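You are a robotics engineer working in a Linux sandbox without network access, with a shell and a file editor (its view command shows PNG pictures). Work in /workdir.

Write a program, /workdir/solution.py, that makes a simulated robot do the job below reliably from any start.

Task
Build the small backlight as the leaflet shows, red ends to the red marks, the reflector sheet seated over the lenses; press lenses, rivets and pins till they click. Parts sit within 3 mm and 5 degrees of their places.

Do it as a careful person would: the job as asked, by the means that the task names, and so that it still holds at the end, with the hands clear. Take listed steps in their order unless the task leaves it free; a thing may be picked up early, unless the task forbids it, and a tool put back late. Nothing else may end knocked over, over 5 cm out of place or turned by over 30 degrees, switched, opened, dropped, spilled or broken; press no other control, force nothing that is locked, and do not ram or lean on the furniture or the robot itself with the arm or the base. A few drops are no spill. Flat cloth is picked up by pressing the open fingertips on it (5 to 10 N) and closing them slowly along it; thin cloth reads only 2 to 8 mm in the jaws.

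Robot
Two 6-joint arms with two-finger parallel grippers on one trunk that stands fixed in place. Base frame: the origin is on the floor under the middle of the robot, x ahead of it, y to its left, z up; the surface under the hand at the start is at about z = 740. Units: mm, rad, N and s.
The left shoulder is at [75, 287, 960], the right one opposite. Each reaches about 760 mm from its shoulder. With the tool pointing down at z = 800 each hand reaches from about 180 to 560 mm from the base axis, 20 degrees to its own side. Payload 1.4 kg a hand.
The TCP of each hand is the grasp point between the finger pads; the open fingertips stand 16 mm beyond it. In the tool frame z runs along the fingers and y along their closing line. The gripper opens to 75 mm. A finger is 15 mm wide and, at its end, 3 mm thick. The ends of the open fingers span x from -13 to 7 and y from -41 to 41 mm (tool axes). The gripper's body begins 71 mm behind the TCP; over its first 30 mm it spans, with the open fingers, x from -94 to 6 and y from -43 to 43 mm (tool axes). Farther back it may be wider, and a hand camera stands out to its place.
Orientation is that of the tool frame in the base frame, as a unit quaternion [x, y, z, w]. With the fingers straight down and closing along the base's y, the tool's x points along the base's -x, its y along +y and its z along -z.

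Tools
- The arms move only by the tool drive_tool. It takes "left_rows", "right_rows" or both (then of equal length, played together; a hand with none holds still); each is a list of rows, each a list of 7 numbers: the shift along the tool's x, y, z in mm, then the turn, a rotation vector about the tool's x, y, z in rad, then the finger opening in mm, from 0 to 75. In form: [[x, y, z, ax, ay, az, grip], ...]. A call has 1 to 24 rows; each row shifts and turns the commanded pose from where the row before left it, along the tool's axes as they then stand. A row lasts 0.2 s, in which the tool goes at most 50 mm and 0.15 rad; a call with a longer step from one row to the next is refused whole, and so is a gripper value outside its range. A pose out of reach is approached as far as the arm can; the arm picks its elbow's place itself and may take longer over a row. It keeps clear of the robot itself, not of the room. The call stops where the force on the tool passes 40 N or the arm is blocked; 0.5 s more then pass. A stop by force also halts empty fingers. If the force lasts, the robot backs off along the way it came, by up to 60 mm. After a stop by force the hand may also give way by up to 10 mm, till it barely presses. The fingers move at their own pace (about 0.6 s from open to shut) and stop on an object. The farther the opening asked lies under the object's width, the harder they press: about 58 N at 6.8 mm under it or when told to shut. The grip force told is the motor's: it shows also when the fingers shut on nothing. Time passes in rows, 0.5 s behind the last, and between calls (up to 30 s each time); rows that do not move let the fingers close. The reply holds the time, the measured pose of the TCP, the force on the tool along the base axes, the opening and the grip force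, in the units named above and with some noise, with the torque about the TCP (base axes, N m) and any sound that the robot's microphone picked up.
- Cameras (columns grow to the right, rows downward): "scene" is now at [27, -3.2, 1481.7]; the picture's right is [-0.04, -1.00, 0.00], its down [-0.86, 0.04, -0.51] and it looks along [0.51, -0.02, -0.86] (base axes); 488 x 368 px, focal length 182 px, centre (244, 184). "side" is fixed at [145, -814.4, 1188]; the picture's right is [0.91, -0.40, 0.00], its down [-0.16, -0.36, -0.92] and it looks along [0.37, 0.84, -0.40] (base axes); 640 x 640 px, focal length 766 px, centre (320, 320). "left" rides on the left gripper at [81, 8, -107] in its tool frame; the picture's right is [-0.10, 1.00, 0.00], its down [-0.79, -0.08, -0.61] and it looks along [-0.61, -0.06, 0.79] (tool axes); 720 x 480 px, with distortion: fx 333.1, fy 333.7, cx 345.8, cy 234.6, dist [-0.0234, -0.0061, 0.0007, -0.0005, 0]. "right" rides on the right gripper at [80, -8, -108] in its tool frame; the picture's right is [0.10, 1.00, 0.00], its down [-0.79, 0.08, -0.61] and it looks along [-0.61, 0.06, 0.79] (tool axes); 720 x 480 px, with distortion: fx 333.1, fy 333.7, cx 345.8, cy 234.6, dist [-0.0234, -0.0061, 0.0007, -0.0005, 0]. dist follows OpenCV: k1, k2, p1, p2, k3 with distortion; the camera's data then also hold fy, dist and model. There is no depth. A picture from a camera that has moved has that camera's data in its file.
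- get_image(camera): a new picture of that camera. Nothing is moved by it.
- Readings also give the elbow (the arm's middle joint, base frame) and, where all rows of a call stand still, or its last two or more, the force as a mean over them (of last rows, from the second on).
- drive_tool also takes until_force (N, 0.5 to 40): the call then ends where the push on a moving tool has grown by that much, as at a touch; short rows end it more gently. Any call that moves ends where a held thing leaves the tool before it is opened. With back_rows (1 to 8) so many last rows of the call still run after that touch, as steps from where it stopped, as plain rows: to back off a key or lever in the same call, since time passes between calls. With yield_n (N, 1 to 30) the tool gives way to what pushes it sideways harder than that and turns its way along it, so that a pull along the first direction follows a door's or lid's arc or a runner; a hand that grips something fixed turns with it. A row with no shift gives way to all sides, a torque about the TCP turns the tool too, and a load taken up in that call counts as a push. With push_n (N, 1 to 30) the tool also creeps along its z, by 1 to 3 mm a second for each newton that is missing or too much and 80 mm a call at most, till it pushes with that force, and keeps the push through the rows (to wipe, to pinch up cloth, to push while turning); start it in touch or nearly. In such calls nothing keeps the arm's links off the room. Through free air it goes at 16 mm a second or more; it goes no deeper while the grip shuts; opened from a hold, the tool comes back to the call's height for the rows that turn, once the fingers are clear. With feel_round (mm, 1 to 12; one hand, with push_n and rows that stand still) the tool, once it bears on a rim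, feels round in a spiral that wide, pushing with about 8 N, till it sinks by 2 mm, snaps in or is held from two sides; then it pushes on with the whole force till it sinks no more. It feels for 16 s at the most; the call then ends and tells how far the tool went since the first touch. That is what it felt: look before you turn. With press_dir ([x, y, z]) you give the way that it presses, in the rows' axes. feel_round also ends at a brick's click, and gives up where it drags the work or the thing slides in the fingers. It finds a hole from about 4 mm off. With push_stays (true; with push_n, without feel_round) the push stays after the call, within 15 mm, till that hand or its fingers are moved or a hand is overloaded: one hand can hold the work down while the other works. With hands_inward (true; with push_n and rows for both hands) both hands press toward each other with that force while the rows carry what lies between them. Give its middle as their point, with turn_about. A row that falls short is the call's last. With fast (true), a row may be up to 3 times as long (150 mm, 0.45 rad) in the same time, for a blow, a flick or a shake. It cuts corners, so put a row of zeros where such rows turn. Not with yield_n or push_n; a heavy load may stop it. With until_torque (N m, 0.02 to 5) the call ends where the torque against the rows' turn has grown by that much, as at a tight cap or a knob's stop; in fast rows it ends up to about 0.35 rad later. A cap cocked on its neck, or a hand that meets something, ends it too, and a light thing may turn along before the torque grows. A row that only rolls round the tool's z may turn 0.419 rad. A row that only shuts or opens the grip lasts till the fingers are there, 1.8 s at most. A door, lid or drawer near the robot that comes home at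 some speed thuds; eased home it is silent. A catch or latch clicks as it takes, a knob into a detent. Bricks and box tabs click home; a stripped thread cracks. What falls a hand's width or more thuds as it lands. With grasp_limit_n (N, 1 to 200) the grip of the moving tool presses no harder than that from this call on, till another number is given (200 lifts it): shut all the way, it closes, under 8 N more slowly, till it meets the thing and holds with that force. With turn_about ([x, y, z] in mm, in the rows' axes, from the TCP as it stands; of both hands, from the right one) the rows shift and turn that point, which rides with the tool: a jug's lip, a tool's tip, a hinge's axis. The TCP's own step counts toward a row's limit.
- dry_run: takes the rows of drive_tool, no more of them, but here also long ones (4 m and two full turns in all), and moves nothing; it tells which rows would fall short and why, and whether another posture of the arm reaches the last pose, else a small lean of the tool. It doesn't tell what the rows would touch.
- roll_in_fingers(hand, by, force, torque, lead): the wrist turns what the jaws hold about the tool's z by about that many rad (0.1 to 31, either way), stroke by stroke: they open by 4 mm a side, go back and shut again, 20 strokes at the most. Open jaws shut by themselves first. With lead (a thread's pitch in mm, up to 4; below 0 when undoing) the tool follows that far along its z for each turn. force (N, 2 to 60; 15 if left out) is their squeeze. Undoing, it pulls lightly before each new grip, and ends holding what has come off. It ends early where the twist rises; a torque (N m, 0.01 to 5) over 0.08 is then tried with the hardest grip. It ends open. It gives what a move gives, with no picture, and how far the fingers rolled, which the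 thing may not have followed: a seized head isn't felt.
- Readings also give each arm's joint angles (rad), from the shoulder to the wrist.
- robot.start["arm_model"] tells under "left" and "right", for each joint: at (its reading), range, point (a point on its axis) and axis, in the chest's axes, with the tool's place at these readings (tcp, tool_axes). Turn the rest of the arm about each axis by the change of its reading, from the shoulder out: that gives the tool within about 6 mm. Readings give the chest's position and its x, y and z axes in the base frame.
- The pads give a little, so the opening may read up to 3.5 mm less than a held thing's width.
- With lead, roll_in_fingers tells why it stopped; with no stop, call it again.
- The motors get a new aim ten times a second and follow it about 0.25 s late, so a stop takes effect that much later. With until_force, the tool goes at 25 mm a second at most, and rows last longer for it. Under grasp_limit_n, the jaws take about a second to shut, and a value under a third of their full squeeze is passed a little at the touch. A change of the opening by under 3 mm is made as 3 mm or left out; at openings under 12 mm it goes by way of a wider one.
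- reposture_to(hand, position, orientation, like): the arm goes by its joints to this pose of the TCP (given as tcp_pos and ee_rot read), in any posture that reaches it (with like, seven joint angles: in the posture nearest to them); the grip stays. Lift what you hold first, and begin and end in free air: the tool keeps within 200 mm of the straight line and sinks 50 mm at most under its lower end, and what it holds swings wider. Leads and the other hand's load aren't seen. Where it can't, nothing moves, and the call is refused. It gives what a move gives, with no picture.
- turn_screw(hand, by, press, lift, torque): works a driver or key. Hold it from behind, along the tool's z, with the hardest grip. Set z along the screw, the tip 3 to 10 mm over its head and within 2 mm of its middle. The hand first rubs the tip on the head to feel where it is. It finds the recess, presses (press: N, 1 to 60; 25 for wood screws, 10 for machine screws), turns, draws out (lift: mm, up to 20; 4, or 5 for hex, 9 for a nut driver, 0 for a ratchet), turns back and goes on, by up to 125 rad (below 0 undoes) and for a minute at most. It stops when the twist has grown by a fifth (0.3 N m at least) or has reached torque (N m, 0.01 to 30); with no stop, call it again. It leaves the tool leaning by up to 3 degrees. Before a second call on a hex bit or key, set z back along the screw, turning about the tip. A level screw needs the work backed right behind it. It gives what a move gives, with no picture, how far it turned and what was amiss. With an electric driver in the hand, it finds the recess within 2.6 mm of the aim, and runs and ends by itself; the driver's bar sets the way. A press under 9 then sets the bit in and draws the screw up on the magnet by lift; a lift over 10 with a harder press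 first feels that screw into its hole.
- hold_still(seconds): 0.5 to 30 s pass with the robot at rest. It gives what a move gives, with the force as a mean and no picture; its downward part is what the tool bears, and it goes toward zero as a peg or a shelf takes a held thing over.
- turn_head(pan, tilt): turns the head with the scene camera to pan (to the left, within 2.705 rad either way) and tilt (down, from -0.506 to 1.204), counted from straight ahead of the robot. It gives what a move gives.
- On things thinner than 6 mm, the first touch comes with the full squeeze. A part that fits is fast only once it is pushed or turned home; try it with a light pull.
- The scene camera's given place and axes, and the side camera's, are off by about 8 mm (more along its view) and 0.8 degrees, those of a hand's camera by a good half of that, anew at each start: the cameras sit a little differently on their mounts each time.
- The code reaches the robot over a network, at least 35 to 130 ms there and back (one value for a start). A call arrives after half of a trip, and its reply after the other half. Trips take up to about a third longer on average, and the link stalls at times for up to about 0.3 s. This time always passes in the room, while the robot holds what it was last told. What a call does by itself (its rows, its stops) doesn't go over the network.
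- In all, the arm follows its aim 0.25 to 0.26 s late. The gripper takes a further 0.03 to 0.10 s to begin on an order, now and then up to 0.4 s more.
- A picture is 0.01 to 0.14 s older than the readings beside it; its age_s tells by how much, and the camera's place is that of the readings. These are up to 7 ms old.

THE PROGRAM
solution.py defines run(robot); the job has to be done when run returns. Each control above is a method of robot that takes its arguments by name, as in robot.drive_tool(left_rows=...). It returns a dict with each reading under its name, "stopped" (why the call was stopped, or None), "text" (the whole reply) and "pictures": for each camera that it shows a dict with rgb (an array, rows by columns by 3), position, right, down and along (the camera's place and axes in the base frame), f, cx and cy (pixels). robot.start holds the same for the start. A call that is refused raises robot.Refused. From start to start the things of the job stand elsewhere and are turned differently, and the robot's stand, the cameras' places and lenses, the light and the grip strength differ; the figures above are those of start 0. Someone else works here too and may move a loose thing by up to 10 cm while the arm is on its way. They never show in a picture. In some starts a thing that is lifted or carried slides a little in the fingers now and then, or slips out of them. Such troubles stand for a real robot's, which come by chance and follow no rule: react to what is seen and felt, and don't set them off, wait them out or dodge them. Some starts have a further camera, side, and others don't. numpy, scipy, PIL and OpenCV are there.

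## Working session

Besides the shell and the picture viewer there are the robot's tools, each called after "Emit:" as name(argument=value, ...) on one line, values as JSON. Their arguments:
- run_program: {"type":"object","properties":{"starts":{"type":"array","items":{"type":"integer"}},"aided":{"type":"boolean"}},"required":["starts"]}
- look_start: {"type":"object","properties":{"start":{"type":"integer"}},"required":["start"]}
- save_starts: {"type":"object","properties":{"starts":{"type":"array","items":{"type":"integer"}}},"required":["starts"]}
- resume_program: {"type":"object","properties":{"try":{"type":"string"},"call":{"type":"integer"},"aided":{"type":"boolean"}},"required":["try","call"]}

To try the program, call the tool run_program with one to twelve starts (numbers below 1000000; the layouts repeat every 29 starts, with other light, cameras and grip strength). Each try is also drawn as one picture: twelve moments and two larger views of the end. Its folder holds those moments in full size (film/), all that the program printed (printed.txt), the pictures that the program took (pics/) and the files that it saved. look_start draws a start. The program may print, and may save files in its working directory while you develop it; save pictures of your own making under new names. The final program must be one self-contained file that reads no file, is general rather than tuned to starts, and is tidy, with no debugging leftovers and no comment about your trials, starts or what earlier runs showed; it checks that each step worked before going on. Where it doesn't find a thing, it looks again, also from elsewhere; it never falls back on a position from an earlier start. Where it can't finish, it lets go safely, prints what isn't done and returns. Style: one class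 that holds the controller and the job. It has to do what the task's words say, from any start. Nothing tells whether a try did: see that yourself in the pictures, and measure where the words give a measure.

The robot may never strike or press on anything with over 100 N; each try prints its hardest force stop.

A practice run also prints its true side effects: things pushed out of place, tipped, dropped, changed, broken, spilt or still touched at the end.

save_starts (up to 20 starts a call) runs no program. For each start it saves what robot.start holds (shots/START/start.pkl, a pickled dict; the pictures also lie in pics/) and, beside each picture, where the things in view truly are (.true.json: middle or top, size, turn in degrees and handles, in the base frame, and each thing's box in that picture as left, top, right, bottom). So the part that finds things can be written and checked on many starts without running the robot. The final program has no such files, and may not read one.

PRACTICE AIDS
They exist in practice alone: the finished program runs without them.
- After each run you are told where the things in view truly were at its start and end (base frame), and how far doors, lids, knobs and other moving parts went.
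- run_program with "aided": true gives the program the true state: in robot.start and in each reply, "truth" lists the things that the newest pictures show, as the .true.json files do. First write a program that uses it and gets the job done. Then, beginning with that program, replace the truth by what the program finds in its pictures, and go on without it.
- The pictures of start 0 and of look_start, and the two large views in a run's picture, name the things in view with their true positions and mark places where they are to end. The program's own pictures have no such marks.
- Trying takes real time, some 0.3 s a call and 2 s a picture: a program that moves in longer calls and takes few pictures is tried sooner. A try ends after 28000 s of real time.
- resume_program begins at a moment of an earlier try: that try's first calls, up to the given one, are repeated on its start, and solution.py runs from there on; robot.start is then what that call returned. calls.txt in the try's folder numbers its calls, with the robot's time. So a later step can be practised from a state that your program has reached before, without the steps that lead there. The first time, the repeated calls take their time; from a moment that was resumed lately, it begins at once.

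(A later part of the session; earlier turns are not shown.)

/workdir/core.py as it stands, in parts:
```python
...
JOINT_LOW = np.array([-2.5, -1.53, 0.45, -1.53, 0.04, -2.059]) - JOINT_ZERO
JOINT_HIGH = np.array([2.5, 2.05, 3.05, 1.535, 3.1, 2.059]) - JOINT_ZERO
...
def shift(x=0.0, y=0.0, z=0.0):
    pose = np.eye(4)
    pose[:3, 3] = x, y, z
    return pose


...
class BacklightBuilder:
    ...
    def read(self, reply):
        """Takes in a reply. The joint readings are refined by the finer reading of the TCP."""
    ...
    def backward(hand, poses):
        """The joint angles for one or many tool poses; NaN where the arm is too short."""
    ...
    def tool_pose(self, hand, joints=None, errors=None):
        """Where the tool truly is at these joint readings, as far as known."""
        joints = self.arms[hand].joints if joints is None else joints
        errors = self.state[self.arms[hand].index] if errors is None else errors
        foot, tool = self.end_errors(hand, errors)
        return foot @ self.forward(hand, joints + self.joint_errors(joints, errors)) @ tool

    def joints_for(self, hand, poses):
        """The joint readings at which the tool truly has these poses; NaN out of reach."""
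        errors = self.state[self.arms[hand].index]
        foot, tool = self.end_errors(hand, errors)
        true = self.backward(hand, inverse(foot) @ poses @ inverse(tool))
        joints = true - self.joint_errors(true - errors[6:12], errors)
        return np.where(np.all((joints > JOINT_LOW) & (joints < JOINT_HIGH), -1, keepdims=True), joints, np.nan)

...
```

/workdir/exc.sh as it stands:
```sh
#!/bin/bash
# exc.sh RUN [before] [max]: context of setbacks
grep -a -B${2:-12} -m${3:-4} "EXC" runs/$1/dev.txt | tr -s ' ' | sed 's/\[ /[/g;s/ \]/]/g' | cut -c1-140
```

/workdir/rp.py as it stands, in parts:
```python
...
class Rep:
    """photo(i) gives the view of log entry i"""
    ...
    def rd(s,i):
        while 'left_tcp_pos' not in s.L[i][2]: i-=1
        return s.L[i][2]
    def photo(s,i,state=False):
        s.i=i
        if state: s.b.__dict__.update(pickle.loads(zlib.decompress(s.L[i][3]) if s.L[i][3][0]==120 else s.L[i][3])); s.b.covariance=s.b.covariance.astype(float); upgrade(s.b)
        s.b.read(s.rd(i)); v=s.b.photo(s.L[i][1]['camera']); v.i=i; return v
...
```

```bash
cd /workdir && cat src/50_find* src/55_look*; cat tmp/t_full.py tmp/t_far.py; cat ed.py
```

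```text
    # ----------------------------------------------- finding the large things

    def top_view(self, view, image, height):
        """An image of a view drawn on the map, as if all in it lay at this height."""
        return self.sample(image, self.project(view, np.dstack([MAP_CELLS, np.full(MAP_SHAPE, height)])))

    @staticmethod
    def materials(view):
        """For each material, an image that is 1 where the picture has its colour."""
        red, green, blue = np.moveaxis(np.log(cv2.GaussianBlur(view.rgb, (0, 0), 0.7) + 10), -1, 0)
        table = (green - red > 0.1) & (green - blue > 0.08)
        light = green - (np.median(green[table]) if table.mean() > 0.01 else 4.8)
        plain = (np.abs(red - blue - 0.06) < 0.25) & ~table
        found = {"table": table, "white": plain & (light > 0.45), "grey": plain & (light <= 0.45),
                 "black": light < np.where(plain, -0.15, -0.7),
                 "wood": (red - green > 0.05) & (green - blue > 0.22),
                 "red": np.clip(5 * (red - green - np.abs(green - blue) - 0.12), 0, 1)}
        return {name: mask.astype(np.float32) for name, mask in found.items()}

    def cover(self, view, things, margin):
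        """1 where the picture shows one of these things or is within `margin` pixels of one."""
        covered = np.zeros(view.rgb.shape[:2], np.float32)
        for thing in things:
            points = apply(self.pose_of(thing), self.body(thing.kind))
            points = points[apply(inverse(view.camera), points)[:, 2] > 20]
            if len(points):
                cv2.fillConvexPoly(covered, cv2.convexHull(self.project(view, points).round().astype(np.int32)), 1)
        return ndimage.maximum_filter(covered, 2 * margin + 1)

    def overview(self):
        """The head's picture of the table, with both arms out of the way."""
        self.make_room_for(None)
        view = optics_of(self.robot.get_image(camera="scene")["pictures"]["scene"])
        view.camera, view.free = self.head_error @ view.camera, np.ones(view.rgb.shape[:2], np.float32)
        green = ndimage.binary_opening(self.top_view(view, self.materials(view)["table"], TABLE) > 0.5, iterations=8)
        if not green.any():
            raise Setback("the table is not in sight")
        hull = cv2.convexHull(np.argwhere(green)[:, ::-1].astype(np.int32))
        self.table = cv2.fillConvexPoly(np.zeros(MAP_SHAPE, np.uint8), hull, 1) > 0
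        return view

    def map_fixtures(self, view):
        """Whatever else hides the table, as the leaflet does, is taken to stand tall; the next tables hold low things."""
        explained = self.materials(view)["table"] + self.cover(view, self.things, 4)
        hidden = ndimage.binary_opening(self.table & (self.top_view(view, explained, TABLE) < 0.5), np.ones((25, 25)))
        rise = ndimage.maximum_filter1d(np.minimum(4 * MAP_CELL * np.cumsum(hidden, 0), 500), 21, 1)
        neighbours = ~ndimage.maximum_filter(self.table, 41) & self.table.any(1, keepdims=True)
        self.fixtures = np.maximum(TABLE_AND_STAND, TABLE + np.maximum(rise, 80 * neighbours)).astype(np.float32)

    def locate(self, view, kind):
        """Rough poses that a large thing may have in the overview, the likeliest first; its red end is at -x."""
        material, height, gaps = LOOKS[kind]
        materials = self.materials(view)
        fill, red = (self.top_view(view, materials[name], TABLE + height) for name in (material, "red"))
        fill = ndimage.uniform_filter(ndimage.grey_closing(np.maximum(fill, red), gaps), 3)[::2, ::2]
        offsets = np.moveaxis(np.mgrid[-58:59, -58:59], 0, -1) * 2 * MAP_CELL
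        headings, merits = np.arange(0, 180, 2) * DEG, []
        for heading in headings:
            outside = (np.abs(offsets @ turn(z=heading)[:2, :2]) - HALF_SIZE[kind]).max(-1)
            inner, ring = outside < 0, (outside >= 0) & (outside < 16)
            merits.append(cv2.filter2D(fill, -1, inner / inner.sum() - ring / ring.sum()) * self.table[::2, ::2])
        merits, poses = np.array(merits), []
        while merits.max() > 0.35 and len(poses) < 3:
            k, row, column = np.unravel_index(merits.argmax(), merits.shape)
            pose = shift(*MAP_CELLS[2 * row, 2 * column], TABLE) @ turn(z=headings[k])
            local = (MAP_CELLS - pose[:2, 3]) @ pose[:2, :2]
            near = np.all(np.abs(local) < np.add(HALF_SIZE[kind], 8), -1)
            poses.append(pose @ turn(z=np.pi * (np.sum(red * near * local[..., 0]) > 0)))
            merits[:, near[::2, ::2]] = 0
        return poses

    # ------------------------------------------------ finding the round parts

    @staticmethod
    def lying(kind, heading, tilt):
        """The pose of a round part that is tilted on level ground, with its middle over the origin."""
        pose = turn(y=tilt * DEG) @ shift(z=-MIDDLE[kind])
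        section = np.insert(PROFILES[kind], 1, 0, axis=1)
        return turn(z=heading * DEG) @ shift(z=-apply(pose, section)[:, 2].min()) @ pose

    def postures(self, kind):
        """The ways in which a round part can rest, the upright one first."""
        return [self.lying(kind, heading, tilt) for tilt in TILTS[kind] for heading in range(0, 360, 15 if tilt % 180 else 360)]

    def blobs(self, view, allowed, any_colour=False):
        """The pixels of the small spots that stand out from their ground."""
        materials = self.materials(view)
        layers = np.dstack([view.free * allowed, materials["black"] + materials["white"] + materials["grey"]])
        allowed, plain = np.moveaxis(cv2.blur(self.top_view(view, layers.clip(0, 1), TABLE + 12), (4, 4)), -1, 0)
        colour = self.top_view(view, view.rgb, TABLE + 12).astype(np.uint8)
        contrast = np.log(colour + np.float32(10)) - np.log(cv2.medianBlur(colour, 23) + np.float32(10))
        contrast = length(cv2.GaussianBlur(contrast, (0, 0), 2))
        down, mixed, across = (ndimage.gaussian_filter(contrast, 1.5, order=(2 - k, k)) for k in range(3))
        round_one = down * across - mixed ** 2 > 0.12 * (down + across) ** 2
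        merit = contrast * round_one * (any_colour | (plain > 0.5)) * (allowed > 0.9) * self.table * (self.fixtures == TABLE)
        cells = MAP_CELLS[(merit > 0.22) & (merit == ndimage.maximum_filter(merit, 9))]
        return self.project(view, np.insert(cells, 2, TABLE + 12, axis=1))

    def specks(self, view):
        """The points at which the overview shows a small spot on the table, the most isolated first."""
        bare = ndimage.uniform_filter(self.top_view(view, self.materials(view)["table"], TABLE + 12), 25)
        spots = self.blobs(view, 1 - self.cover(view, self.things, 1), any_colour=True)
        points = np.reshape([self.point_at(view, pixel, TABLE + 12) for pixel in spots], (-1, 3))
        shares = self.on_map(bare, points)
        return points[np.argsort(-shares)][:np.sum(shares > 0.78)]

    def ground_map(self):
        """The heights of the level surfaces that a round part can rest on."""
        return np.minimum(self.height_map(without=self.all_of(*PROFILES)) - self.fixtures, BOARD_TOP) + TABLE

    def foot_under(self, view, pixel, ground):
        """The point of the ground on which a round part stands whose middle shows at this pixel."""
        levels = np.arange(TABLE + BOARD_TOP, TABLE - 0.5, -1)
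        points = self.point_at(view, np.tile(pixel, (len(levels), 1)), levels + 11)
        first = np.argmax(self.on_map(ground, points) >= levels - 0.5)
        return np.r_[points[first, :2], levels[first]]

    def best_posture(self, views, pixel, ground, black):
        """Which lacking part in which posture looks most like what shows near a pixel of the first view."""
        offers, foot = [], self.foot_under(views[0], pixel, ground)
        scale = views[0].focal[0] / length(foot - views[0].camera[:3, 3])
        for kind in self.lacking():
            sunk = [shift(z=-9)] * int(kind != "lens" and foot[2] > TABLE)
            for number, posture in enumerate(self.postures(kind) + sunk):
                height = apply(posture, MIDDLE[kind] * UP)[2]
                pose = shift(*self.point_at(views[0], pixel, foot[2] + height)[0] - height * UP) @ posture
                aside, merit = self.search_outline(views[0], kind, pose, 8 * scale)
                pose = shift(*self.point_at(views[0], pixel + aside, foot[2] + height)[0] - height * UP) @ posture
                merits = [merit] + [self.search_outline(view, kind, pose, 3 * scale)[1] for view in views[1:]]
                right_colour = (self.sample(black, [pixel + aside])[0] > 0.5) == (kind == "rivet")
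                offers.append(Record(kind=kind, pose=pose, middle=apply(pose, MIDDLE[kind] * UP),
                                     merit=np.mean(merits) * right_colour + 0.06 * (number == 0)))
        return max(offers, key=lambda offer: offer.merit)

    # --------------------------------------------------------------- looking

    def track(self, view, thing, least=3):
        return self.track_outline(view, thing) if thing.kind in PROFILES else self.track_marks(view, thing, least)

    def is_landmark(self, view, thing):
        if thing.hand or (thing.seat and thing.kind in PROFILES) or not thing.examined:
            return False
        if thing.kind in MARKS:
            return True
        pixels = self.project(view, apply(self.pose_of(thing), self.body(thing.kind)))
        return self.sample(view.free, pixels).min() > 0.9 and np.ptp(pixels[:, 0]) > 15

    def look(self, hand, wanted=None, least=3):
        """Takes a picture and learns from the known things in it; notes on each whether it was seen."""
        view = self.photo(hand)
        for thing in self.things:
            thing.seen = thing is not wanted and self.is_landmark(view, thing) and self.track(view, thing)
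        if wanted:
            wanted.seen = self.track(view, wanted, least)
            wanted.seen |= any(sheet.seen and sheet.parent is wanted for sheet in self.all_of("sheet"))
        if wanted and not wanted.seen:
            covariance = self.covariance.copy()
            self.loosen(wanted, 3 * ON_THE_LEVEL)
            wanted.seen = self.track(view, wanted, max(least, 4))
            self.covariance = self.covariance if wanted.seen else covariance
        return view

    def calibrate_camera(self, hand):
        view = optics_of(self.robot.start["pictures"][hand])
        view.hand, view.opening = hand, self.arms[hand].width
        for outward in (-30, 0, -15, None):
            if self.calibrate_mount([view]):
                return
            if outward is None:
                raise Setback(f"the {hand} camera does not see its fingers")
            self.make_room_for(hand)
            self.take_posture(hand, outward, 330, 900, -10)
            view = self.photo(hand)

    def inspect(self, thing, hands=HANDS):
        """Makes sure of a thing by a look from above; tells whether that worked."""
        least = 4 if thing.seat else {"pan": 6, "board": 7, "sheet": 12}.get(thing.kind, 5)
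        middle = MARKS[thing.kind][:, :3].mean(0) if thing.kind in MARKS else MIDDLE[thing.kind] * UP
        for distance, twist, lean in VIEWPOINTS:
            hand = self.aim_at(apply(self.pose_of(thing), middle), distance, hands, twist, lean)
            self.look(hand, thing, least - (thing.examined or twist < 0))
            if thing.seen:
                break
        thing.examined = thing.seen
        return thing.seen

    def find_large(self, thing, view):
        """Finds a large thing anew, beginning with this overview."""
        for pan in (0.5, -0.2, None):
            others = [self.pose_of(other) for other in self.all_of(thing.kind) if other is not thing]
            covered = thing is self.pan and any(sheet.seat for sheet in self.all_of("sheet"))
            for pose in self.locate(view, "sheet" if covered else thing.kind):
                if all(length((pose - other)[:2, 3]) > 20 for other in others):
                    self.lay_down(thing, pose)
                    if self.inspect(thing):
                        return pose
            if pan is None:
                raise Setback(f"the {thing.kind} is not to be found")
            self.read(self.robot.turn_head(pan=pan, tilt=1.0))
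            view = self.overview()

    def lay_down(self, thing, pose):
        """Notes that a large thing lies about there, on whatever is under it."""
        above = [other for other in self.things if other.kind in PROFILES or any(k is thing for k in self.chain(other))]
        points = apply(pose, self.body(thing.kind) * [0.8, 0.6, 1])
        ground = self.on_map(self.height_map(without=above) - self.fixtures, points) + TABLE - points[:, 2]
        height = max(ground.max(), 0) * (thing.kind in HANDLING)
        self.put(thing, shift(z=0.7 * height) @ pose, np.array([20, 20, 0, 0, 0, 7]) + 0.6 * height * ANY_WAY)
        thing.examined, thing.seat = False, None

    def learn_arm(self, hand):
        """Looks at the nearest large things in several postures, which shows the filter the arm's errors."""
        things = sorted(self.all_of("pan", "board", "sheet"),
                        key=lambda thing: length(self.pose_of(thing)[:3, 3] - SHOULDER[hand]))
        for k, distance, twist, lean in ((0, 200, 50, 0), (0, 220, -50, 0), (0, 180, 0, 35), (1, 220, 0, 25)):
            self.aim_at(self.pose_of(things[k])[:3, 3], distance, [hand], twist, lean)
            self.look(hand)

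    def lacking(self):
        return [kind for kind in PROFILES if len(self.all_of(kind)) < len(SEATS[kind])]

    def is_vacant(self, point, but=None):
        return all(length((apply(self.pose_of(part), MIDDLE[part.kind] * UP) - point)[:2]) > 12
                   for part in self.all_of(*PROFILES) if part is not but)

    def sightings(self, views, around, within):
        """What looks like round parts that aren't known yet, in the first of these views and at or near a point."""
        view, ground, black = views[0], self.ground_map(), self.materials(views[0])["black"]
        plain = tuple(MARKS) if self.setbacks else ("board",)
        allowed = 1 - self.cover(view, [thing for thing in self.things if thing.kind not in plain], 1)
        for pixel in [*self.blobs(view, allowed), *[self.project(view, around)] * (len(views) > 1)]:
            foot = self.foot_under(view, pixel, ground)
            sight = view.camera[:3, 3] - foot
            if self.lacking() and length((foot - around)[:2]) < within and sight[2] > 0.25 * length(sight):
                found = self.best_posture(views, pixel, ground, black)
                if found.merit > 0.5 and self.is_vacant(found.middle):
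                    yield found

    def examine(self, point):
        """Looks at a spot from two sides and takes note of the round parts there."""
        hand = self.aim_at(point, 210, twist=-35, lean=5)
        views = [self.look(hand), self.look(self.aim_at(point, 210, [hand], twist=35, lean=30))]
        offers = [*self.sightings(views, point, 80), *self.sightings(views[::-1], point, 80)]
        for found in sorted(offers, key=lambda found: -found.merit):
            if found.merit < 0.58 or found.kind not in self.lacking() or not self.is_vacant(found.middle):
                continue
            part = self.add_thing(found.kind, found.pose, 3 * ON_THE_LEVEL)
            for view in views:
                self.turn_to(view)
                part.examined |= self.track_outline(view, part)
            if not part.examined:
                self.forget(part)

    def follow_hints(self, points, kinds, examined):
        """Examines those points that are new, as long as parts of these kinds are lacking."""
        for point in points:
            known = [self.pose_of(part)[:3, 3] for part in self.all_of(*PROFILES)]
            if set(kinds) & set(self.lacking()) and all(length((point - spot)[:2]) > 18 for spot in examined + known):
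                self.examine(point)
                examined.append(point)

    def search(self, kinds):
        """Looks over the table till all parts of these kinds are known: from the head, then from ever closer."""
        self.follow_hints(self.specks(self.overview()), kinds, [])
        trays = self.all_of("pan", "sheet")
        inside = np.any([self.footprint(tray, 12) for tray in trays], 0)
        wanted = ndimage.minimum_filter(self.table & (self.fixtures == TABLE), 25) & (MAP_REACH < 740)
        for distance, twist in ((380, 0), (280, 30 * (-1) ** self.failures)):
            unseen, examined = wanted & ~(inside & (not self.setbacks)), []
            while unseen.any() and set(kinds) & set(self.lacking()):
                gain = ndimage.uniform_filter(unseen * 1.0, 120) * unseen / (100 + length(MAP_CELLS - self.last_loss))
                point = np.r_[MAP_CELLS.reshape(-1, 2)[gain.argmax()], TABLE]
                view = self.look(self.aim_at(point, distance, twist=twist, lean=10))
                free, covered = (self.top_view(view, image, TABLE + 8) > 0.5 for image in (view.free, self.cover(view, trays, 1)))
                shown = ndimage.minimum_filter(free, 15) & (inside | ~covered)
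                away = length(MAP_CELLS - point[:2])
                unseen = ndimage.binary_opening(unseen & ~(shown & (away < 0.7 * distance)) & (away > 60), iterations=3)
                hints = sorted(self.sightings([view], point, 350), key=lambda hint: -hint.merit)
                self.follow_hints([hint.middle for hint in hints], kinds, examined)

    def survey(self):
        """Finds all things of the job."""
        for hand in HANDS:
            self.calibrate_camera(hand)
            self.arms[hand].grip = 20.0
        view = self.overview()
        for kind in ("pan", "sheet", "board"):
            self.add_thing(kind, (self.locate(view, kind) + [np.eye(4)])[0], ANY_WAY)
        self.pan, sheet, board = self.things
        self.map_fixtures(view)
        rough = self.find_large(self.pan, view)
        self.head_error = shift(*(self.pose_of(self.pan) - rough)[:2, 3])
        view.camera = self.head_error @ view.camera
        self.find_large(sheet, view)
        self.learn_arm("left")
        self.find_large(board, view)
        self.map_fixtures(view)
        for kind, places in (("strip", STRIP_RESTS), ("lens", LENS_POSTS)):
            for place in places:
                self.add_thing(kind, shift(*place), 0.3 * ON_THE_LEVEL, board).examined = True
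        self.learn_arm("right")
        self.search(list(PROFILES))

_run=run
def run(robot):
    global MOST_FAILURES
    MOST_FAILURES=4
    r=Spy(robot); trace(r,NAMES)
    f=BacklightBuilder.fit_one
    def fit_one(b,kind):
        try: f(b,kind)
        except Setback as e:
            if 'to be found' in str(e): raise KeyboardInterrupt
            raise
    BacklightBuilder.fit_one=fit_one
    try: _run(r)
    except KeyboardInterrupt: print('dev stop')
    except Exception: r.say(traceback.format_exc()); print(traceback.format_exc())
    r.save()

def run(robot):
    r=Spy(robot); trace(r,NAMES)
    try:
        b=BacklightBuilder(r); b.survey()
        far=lambda t:min(length((b.pose_of(t)[:3,3]-SHOULDER[h])[:2]) for h in HANDS)+400*(not b.is_upright(t))*(b.setbacks>0)
        for n in range(5):
          part=max([p for p in b.all_of('rivet','pin') if not p.seat],key=lambda p:far(p)+1000*bool(p.hand))
          if far(part)<695 and not part.hand: break
          seat=b.free_seats(part.kind)[0]
          try:
            for _ in range(6):
                if not part.hand: b.pick(b.next_carry(part,seat))
                b.deliver(b.next_carry(part,seat))
                if part.seat: break
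          except Setback as e:
            print(e); b.withdraw(); b.setbacks+=1
            if b.lacking(): b.search(b.lacking())
    except KeyboardInterrupt: print('dev stop')
    except Exception: r.say(traceback.format_exc()); print(traceback.format_exc())
    r.save()
def sub(p,a,b,n=1):
    p=__import__('glob').glob('/workdir/src/'+p+'*')[0]; s=open(p).read(); assert a in s,(p,a); open(p,'w').write(s.replace(a,b) if n==0 else s.replace(a,b,n))
def cut(p,a,b,new):
    p=__import__('glob').glob('/workdir/src/'+p+'*')[0]; s=open(p).read(); i=s.index(a); j=s.index(b,i) if b else len(s); open(p,'w').write(s[:i]+new+s[j:])
```

```bash
cd /workdir && cp -r src src_025 && ls runs 2>/dev/null | tail -5; ls | head -60; ./exc.sh 025_start158 6 3 | cut -c1-220
```

```text
024_start129
025_start109
025_start158
025_start91
025_start94
__pycache__
an.py
att.py
ba.py
build.py
core.py
devlib.py
dv.sh
ed.py
exc.sh
fake.py
held.py
jumps.py
kin.py
miss.py
mont.py
perr.py
pics
ps.py
rp.py
runs
sh.py
shots
sm.sh
solution.py
src
src_013
src_015
src_020
src_022
src_025
start0
tmp
tr.py
xlib.py
[438 682s] mv [354.8 240.4 780.7] miss [1. 0.3 1.2] F [-0.58 -0.87 0.14] w 0.0
[439 683s] mv [354.8 240.4 780.7] miss [-0.4 0.5 -1.3] F [0.35 -0.49 1.76] w 0.0
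[440 684s] mv [354.8 240.4 777.2] miss [-0.9 0.2 -0.6] F [-0.08 0.15 1.77] w 0.0
[441 685s] mv [354.8 240.4 775.2] miss [-0.4 -0.2 0.1] F [-0.3 1.7 -0.1] w 0.0
[441 685s] let_go left [0. 0. 11.] pan#9[443.4 202.6 740.]y90t0
[442 686s] grip (6,) 6.0 [356.4 239.6 776.7]
[442 686s] EXC RuntimeError("out of the left arm's reach")
--
[650 954s] look left sheet#10:3/0.55/d1.7
[651 956s] mv [325.9 -10.8 753.3] miss [0.8 -0.5 1.7] F [-0.25 -0.07 0.89] w 26.5
[652 956s] look left ('rivet', False) sheet#10:3/0.62/d0.7 pin#29:67/0.41/d0.6
[653 957s] mv [325.9 -10.7 750.8] miss [-0.6 0.5 -0.3] F [0.91 -0.73 0.19] w 26.5
[654 958s] grip (0, 50) 0.0 [324.4 -10.6 754.3]
[655 960s] grip (26,) 26.0 [323.9 -9.6 752.2]
[655 960s] EXC RuntimeError('the rivet did not come into the jaws')
--
[773 1140s] mv [785.9 -283.6 757.] miss [0.6 -0.8 0.9] F [-3.92 0.26 1.4] w 33.3
[774 1141s] mv [785.9 -283.6 757.] miss [0.5 0. 1.] F [2.89 0.02 -0.05] w 33.3
[775 1142s] mv [785.9 -283.6 757.] miss [0.6 0. 1.1] F [1.4 0.18 0.38] w 33.3
[776 1144s] mv [785.9 -283.6 757.] miss [0.8 0.4 1.7] F [-1.21 -0.04 0.42] w 33.3
[777 1144s] grip (0, 50) 0.0 [785.5 -283.2 756.]
[778 1146s] grip (26,) 26.0 [785.1 -283.4 755.5]
[778 1146s] EXC RuntimeError('the pin did not come into the jaws')
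```

```bash
cd /workdir && cat tmp/a12.py tmp/a5.py rp.py | head -120; cat sm.sh dv.sh exc.sh
```

```text
from pl2 import *
for run in sys.argv[1:]:
    R=Rep(run); b=R.b
    i=next(int(l[1:].split()[0]) for l in open(f'../runs/{run}/dev.txt') if ' pick ' in l and ('rivet' in l or 'pin' in l))
    R.photo([k for k in R.pics if k<=i][-1],True); print(run)
    for kind in ('rivet','pin'):
        while [p for p in b.all_of(kind) if not p.seat]:
            t=time.time(); seat,p=b.next_pair(kind); w=b.pose_of(p)[:3,3].round(); print(' ',kind,w,chain(b,p,seat),round(time.time()-t),flush=True); p.seat=seat
from pl2 import *
R=Rep('022_start100'); b=R.b
v=R.photo(R.pics[-1],True); b.failures=0
print(b.state[b.arms['right'].index][3:6], np.degrees(b.state[b.arms['right'].index][[0,1,2,6,7,8,9,10,11]]))
for p in [p for p in b.all_of('pin') if not p.seat]:
    print(b.pose_of(p)[:3,3],b.pose_of(p)[:3,2])
    heights, grasps = b.height_map(without=[p]), b.grasps(p)
    turns=b.symmetries('pin'); tools=b.pose_of(p)@turns[:,None]@grasps.poses
    q=b.joints_for('right',tools); q40=b.joints_for('right',shift(z=40)@tools)
    ok=~np.isnan(q[...,0]); print('reach',ok.any(0)*1); ok2=ok&~np.isnan(q40[...,0]); print('+40  ',ok2.any(0)*1)
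    balls=b.hand_balls('right',26)
    for g in np.where(ok.any(0))[0]:
        t=tools[ok[:,g],g]
        print(g,np.degrees(np.arccos(-grasps.poses[g][2,2])).round(),'clear',b.clearance(heights,t,balls).max().round(1),b.clearance(heights,t,balls[balls[:,3]>=2]).max().round(1),'tight',np.minimum(q[ok[:,g],g]-JOINT_LOW-[0,0,.06,0,0,0],JOINT_HIGH-q[ok[:,g],g]).min(1).max().round(2))
    print(b.on_map(heights,b.pose_of(p)[:3,3]))
save('h',(b.height_map()-740)*3)
"""offline replay helpers"""
import zlib, pickle, numpy as np, cv2, importlib, subprocess, sys, glob
subprocess.run('cat /workdir/src/*.py > /workdir/core.py',shell=True)
from core import *
from mont import mont
exec(open('/workdir/devlib.py').read())
np.set_printoptions(precision=2,suppress=True,linewidth=200)
def save(name,im): cv2.imwrite('/workdir/tmp/'+name+'.png',np.clip(im,0,255).astype('u1')[...,::-1] if im.ndim==3 else np.clip(im,0,255).astype('u1'))
def dec(o):
    o=dict(o); o['pictures']={c:{**p,'rgb':cv2.imdecode(p['rgb'],1) if p['rgb'].ndim<3 else p['rgb']} for c,p in o.get('pictures',{}).items()}; return o
class Rep:
    """photo(i) gives the view of log entry i"""
    def __init__(s,run):
        s.L=load_log(glob.glob(f'/workdir/runs/{run}')[0].split('/')[-1]); s.start=s.L[0][2]; s.b=BacklightBuilder(s)
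        s.pics=[i for i,e in enumerate(s.L) if e[0]=='get_image' and e[1]['camera'] in HANDS]
    def get_image(s,camera): return dec(s.L[s.i][2])
    def rd(s,i):
        while 'left_tcp_pos' not in s.L[i][2]: i-=1
        return s.L[i][2]
    def photo(s,i,state=False):
        s.i=i
        if state: s.b.__dict__.update(pickle.loads(zlib.decompress(s.L[i][3]) if s.L[i][3][0]==120 else s.L[i][3])); s.b.covariance=s.b.covariance.astype(float); upgrade(s.b)
        s.b.read(s.rd(i)); v=s.b.photo(s.L[i][1]['camera']); v.i=i; return v
def truth_of(R):
    T={}
    for e in R.L:
        for t in e[2].get('truth') or []:
            k=(*t['centre'],t['yaw'])
            if k not in T.setdefault(t['name'].split()[-1],[]): T[t['name'].split()[-1]].append(k)
    return T
def tru(R,i,k):
    return [(t["centre"],t["yaw"],t["tilt"],t["foot_top_z"]) for t in R.L[i][2].get("truth",[]) if k in t["name"]]
def seed(R,spread=15):
    b=R.b; T=truth_of(R); o=Record()
    x,y,z,a=T['pan'][0]; o.pan=b.add_thing('pan',shift(x,y,TABLE)@turn(z=a*DEG),spread*ON_THE_LEVEL)
    x,y,z,a=T['sheet'][0]; o.sheet=b.add_thing('sheet',shift(x,y,TABLE)@turn(z=a*DEG),spread*ON_THE_LEVEL)
    x,y,z,a=max(T['strip'],key=lambda t:t[1]); o.board=b.add_thing('board',shift(x,y,TABLE)@turn(z=a*DEG)@shift(y=-82),spread*ON_THE_LEVEL)
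    o.strips=[b.add_thing('strip',shift(*p),ON_THE_LEVEL,o.board) for p in STRIP_RESTS]
    return o,T
def commands(R):
    b=R.b; c={}; out=[]; b.read(R.start)
    for h in HANDS: c[h]=b.forward(h,b.arms[h].joints)
    q0={h:b.arms[h].joints for h in HANDS}
    for i,e in enumerate(R.L):
        if e[0]!='drive_tool': continue
        b.read(e[2])
        for h in HANDS:
            if h+'_rows' not in e[1]: continue
            c0=b.backward(h,c[h])
            for r in e[1][h+'_rows']: c[h]=c[h]@shift(*r[:3])@turn(*r[3:6])
            q=b.arms[h].joints; out.append(Record(i=i,h=h,q=q,q0=q0[h],c=b.backward(h,c[h]),c0=c0,n=len(e[1][h+'_rows']),rd=e[2])); q0[h]=q
            if e[2]['stopped']: c[h]=b.forward(h,q)
    return out
def spy_absorb(b):
    rec=[]
    def absorb(view,thing,points,pixels,*a):
        l=BacklightBuilder.absorb(b,view,thing,points,pixels,*a); rec.append((thing,np.array(points),np.array(pixels),l)); return l
    b.absorb=absorb; return rec
def overlay(b,v,rec):
    im=v.rgb.astype('u1').copy()
    for t in b.things:
        if t.kind in MARKS:
            P=b.pose_of(t)
            for p in b.project(v,apply(P,MARKS[t.kind][:,:3])): cv2.circle(im,tuple((p*16).astype(int)),16,(255,0,0),-1,cv2.LINE_AA,4)
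    for t,pts,px,l in rec:
        for p,e in zip(px,l): cv2.circle(im,tuple(p.round().astype(int)),9,(0,255,255)); cv2.putText(im,f'{e:.1f}',tuple(p.astype(int)+9),0,.4,(0,255,255))
    return im
#!/bin/bash
# sm.sh RUN [pattern]: key events
grep -a "${2:-pick\|deliver\|load\|grip (0\|EXC\|HEARD\|STOP\|let_go\|+ pin\|search\|real}" runs/$1/dev.txt | tr -s ' ' | cut -c1-${3:-120}
#!/bin/bash
# dv.sh run [from to]: condensed log
if [ -n "$2" ]; then awk -v a=$2 -v b=$3 '{n=substr($1,2)+0} n>=a&&n<=b' runs/$1/dev.txt | sed 's/  */ /g' | cut -c1-${4:-170}; else
grep -E "EXC|HEARD [^s]|STOPPED|Trace|Error|real| \+ [rp]i|forget|give_up" runs/$1/dev.txt | sed 's/  */ /g' | cut -c1-170; fi
#!/bin/bash
# exc.sh RUN [before] [max]: context of setbacks
grep -a -B${2:-12} -m${3:-4} "EXC" runs/$1/dev.txt | tr -s ' ' | sed 's/\[ /[/g;s/ \]/]/g' | cut -c1-140
```

```bash
cd /workdir && cat tmp/pl2.py; cat > tmp/b1.py <<'E'
from rp import *
R=Rep('025_start158'); b=R.b
R.photo([k for k in R.pics if k<=442][-1],True)
for i in (441,442,443,444):
    b.read(R.rd(i)); print(i,R.L[i][0],b.arms['left'].joints, (b.arms['left'].joints-JOINT_LOW),(JOINT_HIGH-b.arms['left'].joints))
b.read(R.rd(442))
T=b.tool_pose('left'); print(T)
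for d in (0,5,10,15,20,25,30):
    print(d,b.joints_for('left',T@shift(z=-d)), b.backward('left',T@shift(z=-d)))
E
cd tmp && PYTHONPATH=$PYTHONPATH:.:.. python3 b1.py; cd ..; ./dv.sh 025_start158 442 452; python3 sh.py 025_start158 549 551 556 558
```

```text
import sys; sys.path.insert(0,'/workdir'); sys.path.insert(0,'/workdir/tmp')
from pl import *
def desc(b,c):
    T=b.pose_of(c.part)@c.grasp
    return f'{c.hand[0]}{c.cost:.0f}/L{np.degrees(np.arccos(-T[2,2])):.0f}/r{np.degrees(np.arcsin(T[2,1])):.0f}/p{np.degrees(np.arccos(-c.grasp[2,2])):.0f}'+('' if c.stop.seat else f'>{c.end[:2,3].round()}t{np.degrees(np.arccos(np.clip(c.end[2,2],-1,1))):.0f} ')
def chain(b,part,seat):
    s=''
    for _ in range(5):
        for slack in (0,.5,1):
            c=b.plan(part,seat,slack=slack)
            if np.isfinite(c.cost): break
        else: return s+'NONE'
        s+=f'[{slack}]'*(slack>0)+desc(b,c); b.put(part,c.end,ANY_WAY,c.stop.parent)
        if not b.is_upright(part): b.put(part,shift(*apply(c.end,MIDDLE[part.kind]*UP)[:2],TABLE)@b.lying(part.kind,np.arctan2(c.end[1,2],c.end[0,2])/DEG,90),ANY_WAY)
        if c.stop.seat: break
    return s
if __name__=='__main__':
    b=layout(7); part=max(b.all_of('rivet'),key=lambda t:t.rest[0,3])
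    for r in (710,725):
        b.put(part,shift(60+r*.967,-300+r*.255,TABLE),ANY_WAY); print(r,chain(b,part,SEATS['rivet'][0]),flush=True)
    for r in (670,690,705):
      for h in range(0,181,20):
        b.put(part,shift(60+r*.967,-300+r*.255,TABLE)@b.lying('rivet',h+15,90),ANY_WAY); print(r,h,chain(b,part,SEATS['rivet'][0]),flush=True)
441 drive_tool [-0.33  0.47  1.41 -2.69  0.03  1.37] [2.17 2.   2.54 0.41 1.56 3.43] [2.83 1.58 0.06 2.66 1.5  0.69]
442 drive_tool [-0.33  0.47  1.41 -2.7   0.03  1.37] [2.17 2.   2.53 0.4  1.56 3.43] [2.83 1.58 0.07 2.66 1.5  0.69]
443 drive_tool [-0.33  0.14  1.41 -2.38  0.03  1.37] [2.17 1.67 2.53 0.72 1.56 3.43] [2.83 1.91 0.07 2.35 1.5  0.69]
444 drive_tool [ 1.14  0.04  0.17 -0.22  0.01  0.  ] [3.64 1.57 1.29 2.88 1.54 2.06] [1.36 2.01 1.31 0.18 1.52 2.05]
[[  0.19   0.66   0.73 344.72]
 [  0.97   0.    -0.25 243.68]
 [ -0.17   0.75  -0.63 786.84]
 [  0.     0.     0.     1.  ]]
0 [-0.33  0.47  1.41 -2.7   0.03  1.37] [-0.35  0.45  1.47 -2.8  -0.02  1.34]
5 [-0.33  0.44  1.43 -2.68  0.03  1.37] [-0.35  0.42  1.48 -2.79 -0.02  1.34]
10 [-0.33  0.41  1.44 -2.67  0.03  1.37] [-0.35  0.39  1.5  -2.77 -0.02  1.34]
15 [-0.33  0.37  1.46 -2.65  0.03  1.37] [-0.35  0.35  1.52 -2.75 -0.02  1.34]
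20 [-0.33  0.34  1.48 -2.63  0.03  1.37] [-0.35  0.31  1.53 -2.72 -0.02  1.34]
25 [nan nan nan nan nan nan] [-0.35  0.26  1.55 -2.69 -0.02  1.34]
30 [nan nan nan nan nan nan] [-0.36  0.21  1.56 -2.66 -0.02  1.34]
[442 686s] grip (6,) 6.0 [356.4 239.6 776.7]
[442 686s] EXC RuntimeError("out of the left arm's reach")
[442 686s] withdraw
[443 687s] mv [356.4 239.6 811.7] miss [ 1.6 -0.4 0.5] F [ 0.07 0.52 -2.11] w 6.0
[443 687s] take_stock
[446 694s] inspect sheet#10[443.4 202.6 751. ]y90t0
[448 699s] look left ('sheet', False) pan#9:9/0.12/d0.3 rivet#24:68/0.41/d0.1 rivet#25:54/0.41/d0.1
[450 701s] look left ('sheet', False) pan#9:10/0.14/d0.8 rivet#22:54/0.84/d0.6
[452 705s] look left ('sheet', False) pan#9:8/0.21/d1.4
[452 705s] find_large sheet#10[443.2 202.6 751. ]y90t0 rec
[452 705s] inspect sheet#10[851. 403. 740.]y22t0
```

View /workdir/tmp/m.png

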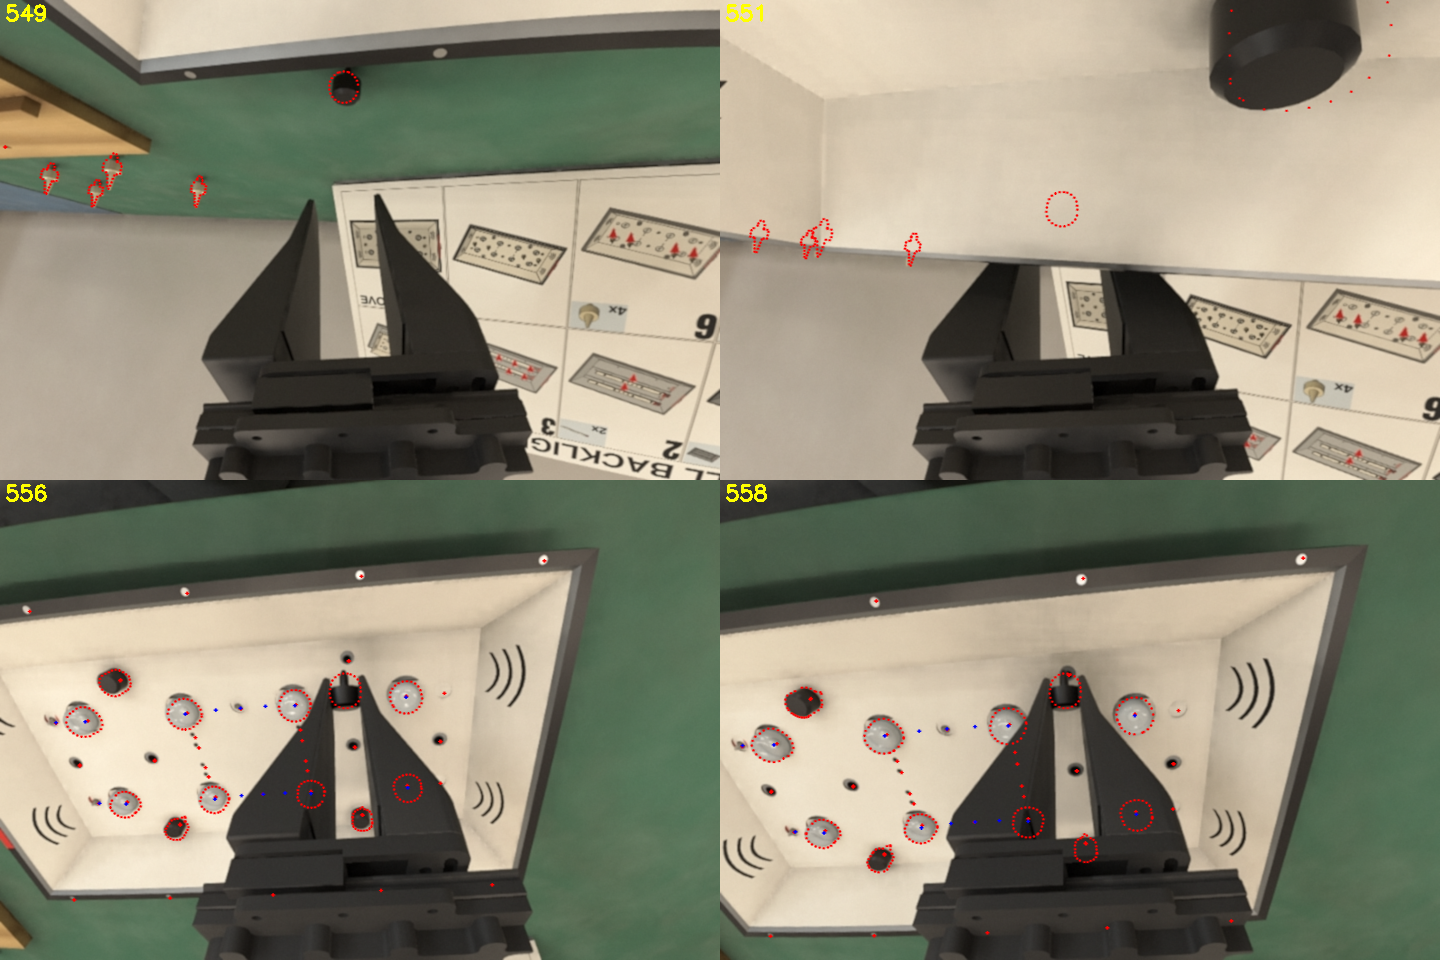

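```bash
cd /workdir && cat tmp/t_res.py; cat devlib.py | head -120; grep -a -c "load" runs/02[05]*/dev.txt runs/015*/dev.txt; grep -a "load" runs/025_start158/dev.txt | tail -42 | head -14
```

```text
def run(robot):
    r=Spy(robot); trace(r,NAMES)
    try:
        b=restore(r,'023_start129',69); b.arms['right'].grip=0
        r.get_image(camera='right'); b.go('right',shift(-8,0,25)@b.tool_pose('right')); r.get_image(camera='right'); print(b.reading['text'][:700])
    except Exception: r.say(traceback.format_exc()); print(traceback.format_exc())
    r.save()
import zlib, pickle, time, traceback, copy
np.set_printoptions(precision=2,suppress=True,linewidth=200)
class Spy:
    limit=2700
    def __init__(s,robot):
        s.r=robot; s.start=robot.start; s.Refused=robot.Refused; s.log=[('start',None,robot.start,None)]; s.b=None; s.f=open('dev.txt','w'); s.t0=time.time(); s.t=0; s.depth=0; s.truth=robot.start.get('truth')
        s.stream=open('log.pkl','wb'); pickle.dump(s.log[0],s.stream)
    def say(s,*a): print(f'[{len(s.log)-1} {s.t:.0f}s]'+' '*s.depth,*a,file=s.f,flush=True)
    def __getattr__(s,name):
        def call(**k):
            if time.time()-s.t0>s.limit: raise KeyboardInterrupt
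            o=getattr(s.r,name)(**k)
            st=None
            if name=='get_image' and s.b is not None: st=zlib.compress(pickle.dumps({a:v for a,v in s.b.__dict__.items() if a not in('robot','views','reading') and not callable(v)}),1)
            oo=dict(o); oo['pictures']={c:{**p,'rgb':cv2.imencode('.png',p['rgb'],[cv2.IMWRITE_PNG_COMPRESSION,1])[1]} for c,p in o.get('pictures',{}).items()}
            s.t=o.get('time_s',s.t)
            if name=='get_image': s.truth=o.get('truth')
            if o.get('heard'): s.say('HEARD',o['heard'])
            if o.get('stopped'): s.say('STOPPED',o['stopped'])
            s.log.append(None); pickle.dump((name,k,oo,st),s.stream); s.stream.flush(); return o
        return call
    def save(s):
        s.say('real',round(time.time()-s.t0),'cpu',round(time.process_time()))
def load_log(run):
    f=open(f'/workdir/runs/{run}/log.pkl','rb'); L=[]
    try:
        while 1: L.append(pickle.load(f))
    except Exception: pass
    return L[0] if isinstance(L[0],list) else L
def upgrade(b):
    for a in b.arms.values():
        if len(a.index)==28: a.index=np.r_[a.index,b.add_states([1e-9])]
def restore(r,run,i):
    L=load_log(run)
    while L[i][3] is None: i-=1
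    b=r.b=BacklightBuilder.__new__(BacklightBuilder); b.__dict__.update(pickle.loads(zlib.decompress(L[i][3]))); b.robot=r; upgrade(b); b.read(r.hold_still(seconds=.5))
    for h in HANDS: b.arms[h].command=b.forward(h,b.arms[h].joints); b.arms[h].lag=np.eye(4)
    return b
def brief(b,a):
    if isinstance(a,Record):
        if hasattr(a,'rest'): P=b.pose_of(a); return f'{a.kind}#{a.index[0]//6}{P[:3,3].round(1)}y{np.degrees(np.arctan2(P[1,0],P[0,0])):.0f}t{np.degrees(np.arccos(min(1,P[2,2]))):.0f}'
        if hasattr(a,'grasp'): return f'{a.hand} {brief(b,a.part)} cost{a.cost:.1f} lean{np.degrees(np.arccos(-a.grasp[2,2])):.0f} -> {a.stop.seat or a.end[:3,3].round()}'
        return 'rec'
    if isinstance(a,np.ndarray): return str(a[:3,3].round(1) if a.shape==(4,4) else a.round(1))
    return '' if callable(a) else str(a)
def trace(r,names):
    for n in names:
        def mk(n,f):
            def g(b,*a,**k):
                r.b=b; r.say(n,*[brief(b,x) for x in a]); r.depth+=1
                try: return f(b,*a,**k)
                except Exception as e:
                    if not hasattr(e,'told'): e.told=1; r.say('EXC',repr(e))
                    raise
                finally: r.depth-=1
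            return g
        if hasattr(BacklightBuilder,n): setattr(BacklightBuilder,n,mk(n,getattr(BacklightBuilder,n)))
    B=BacklightBuilder
    def wrapm(n,after,before=lambda *a,**k:None):
        f=getattr(B,n)
        def g(b,*a,**k):
            c=before(b,*a,**k); o=f(b,*a,**k); after(b,o,c,*a,**k); return o
        setattr(B,n,g)
    wrapm('add_thing',lambda b,o,c,*a,**k:r.say('+',brief(b,o)))
    seen=[]
    wrapm('absorb',lambda b,o,c,v,t,p,*a,**k:seen.append(f'{t.kind}#{t.index[0]//6}:{len(p)}/{np.median(o):.2f}/d{length((inverse(b.tool_pose(v.hand))@b.pose_of(t)-c)[:3,3]):.1f}'),lambda b,v,t,*a,**k:inverse(b.tool_pose(v.hand))@b.pose_of(t))
    def looked(b,o,c,hand,wanted=None,*a,**k): r.say('look',hand,wanted and (wanted.kind,bool(wanted.seen)) or '',*seen); seen.clear()
    wrapm('look',looked)
    def loaded(b,o,c,v): h=b.arms[v.hand]; r.say('load w',h.width,b.state[h.held.index]*[1,1,1,57,57,57],*seen); seen.clear()
    wrapm('check_load',loaded)
    def moved(b,o,c,hand,pose,*a,**k): r.say('  mv',apply(pose,FINGERTIPS).round(1),'miss',(apply(b.tool_pose(hand),FINGERTIPS)-apply(pose,FINGERTIPS)).round(1),'F',b.arms[hand].force,'w',b.arms[hand].width)
    wrapm('move',moved)
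    wrapm('set_grip',lambda b,o,c,hand,*a,**k:r.say('  grip',a,b.arms[hand].width,apply(b.tool_pose(hand),FINGERTIPS).round(1)))
NAMES='survey calibrate_camera inspect find_large learn_arm search examine pick deliver press_home let_go check_seat withdraw take_stock fit_one forget give_up count_seated'.split()
runs/020_start101/dev.txt:55
runs/020_start98/dev.txt:37
runs/025_start109/dev.txt:56
runs/025_start158/dev.txt:56
runs/025_start91/dev.txt:42
runs/025_start94/dev.txt:55
runs/015_start36/dev.txt:36
runs/015_start45/dev.txt:48
[234 388s]   load w 17.7 [0. 0. 0. 0. 0. 0.]
[236 390s]   load w 17.7 [0. 0. 0. 0. 0. 0.]
[253 415s]   load w 17.9 [0. 0. 0. 0. 0. 0.]
[269 440s]   load w 17.4 [0. 0. 0. 0. 0. 0.]
[271 442s]   load w 17.4 [0. 0. 0. 0. 0. 0.]
[290 470s]   load w 17.7 [0. 0. 0. 0. 0. 0.]
[306 496s]   load w 17.7 [0. 0. 0. 0. 0. 0.]
[308 498s]   load w 17.7 [0. 0. 0. 0. 0. 0.]
[329 529s]   load w 17.7 [0. 0. 0. 0. 0. 0.]
[345 555s]   load w 17.4 [0. 0. 0. 0. 0. 0.]
[347 557s]   load w 17.4 [0. 0. 0. 0. 0. 0.]
[364 582s]   load w 17.7 [0. 0. 0. 0. 0. 0.]
[380 607s]   load w 17.7 [0. 0. 0. 0. 0. 0.]
[382 609s]   load w 17.7 [0. 0. 0. 0. 0. 0.]
```

```bash
cd /workdir && for r in runs/01[3-9]* runs/02*; do n=$(grep -a "load w 1[1-5]" $r/dev.txt | wc -l); f=$(grep -a "load w 1[1-5]" $r/dev.txt | grep -av "rivet\|pin" | awk '{printf "%s ", substr($1,2)}'); echo "$r $n fail: $f"; done | grep -v " 0 fail"
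```

```text
runs/013_start0 5 fail: 
runs/013_start5 17 fail: 
runs/014_start7 11 fail: 
runs/015_start36 6 fail: 
runs/015_start45 17 fail: 525 
runs/016_start4 1 fail: 153 
runs/017_start33 4 fail: 96 98 
runs/017_start51 1 fail: 
runs/018_start51 4 fail: 
runs/019_start54 4 fail: 
runs/019_start60 9 fail: 71 73 
runs/019_start62 6 fail: 140 
runs/019_start65 2 fail: 
runs/020_start101 21 fail: 
runs/020_start98 6 fail: 
runs/021_start102 8 fail: 
runs/021_start127 16 fail: 
runs/022_start100 17 fail: 550 552 
runs/022_start104 18 fail: 642 
runs/022_start89 12 fail: 
runs/022_start96 27 fail: 678 680 
runs/023_start108 4 fail: 
runs/023_start112 4 fail: 
runs/023_start118 6 fail: 77 98 
runs/025_start109 24 fail: 
runs/025_start158 20 fail: 556 558 571 598 624 637 
runs/025_start91 6 fail: 
runs/025_start94 25 fail: 
```

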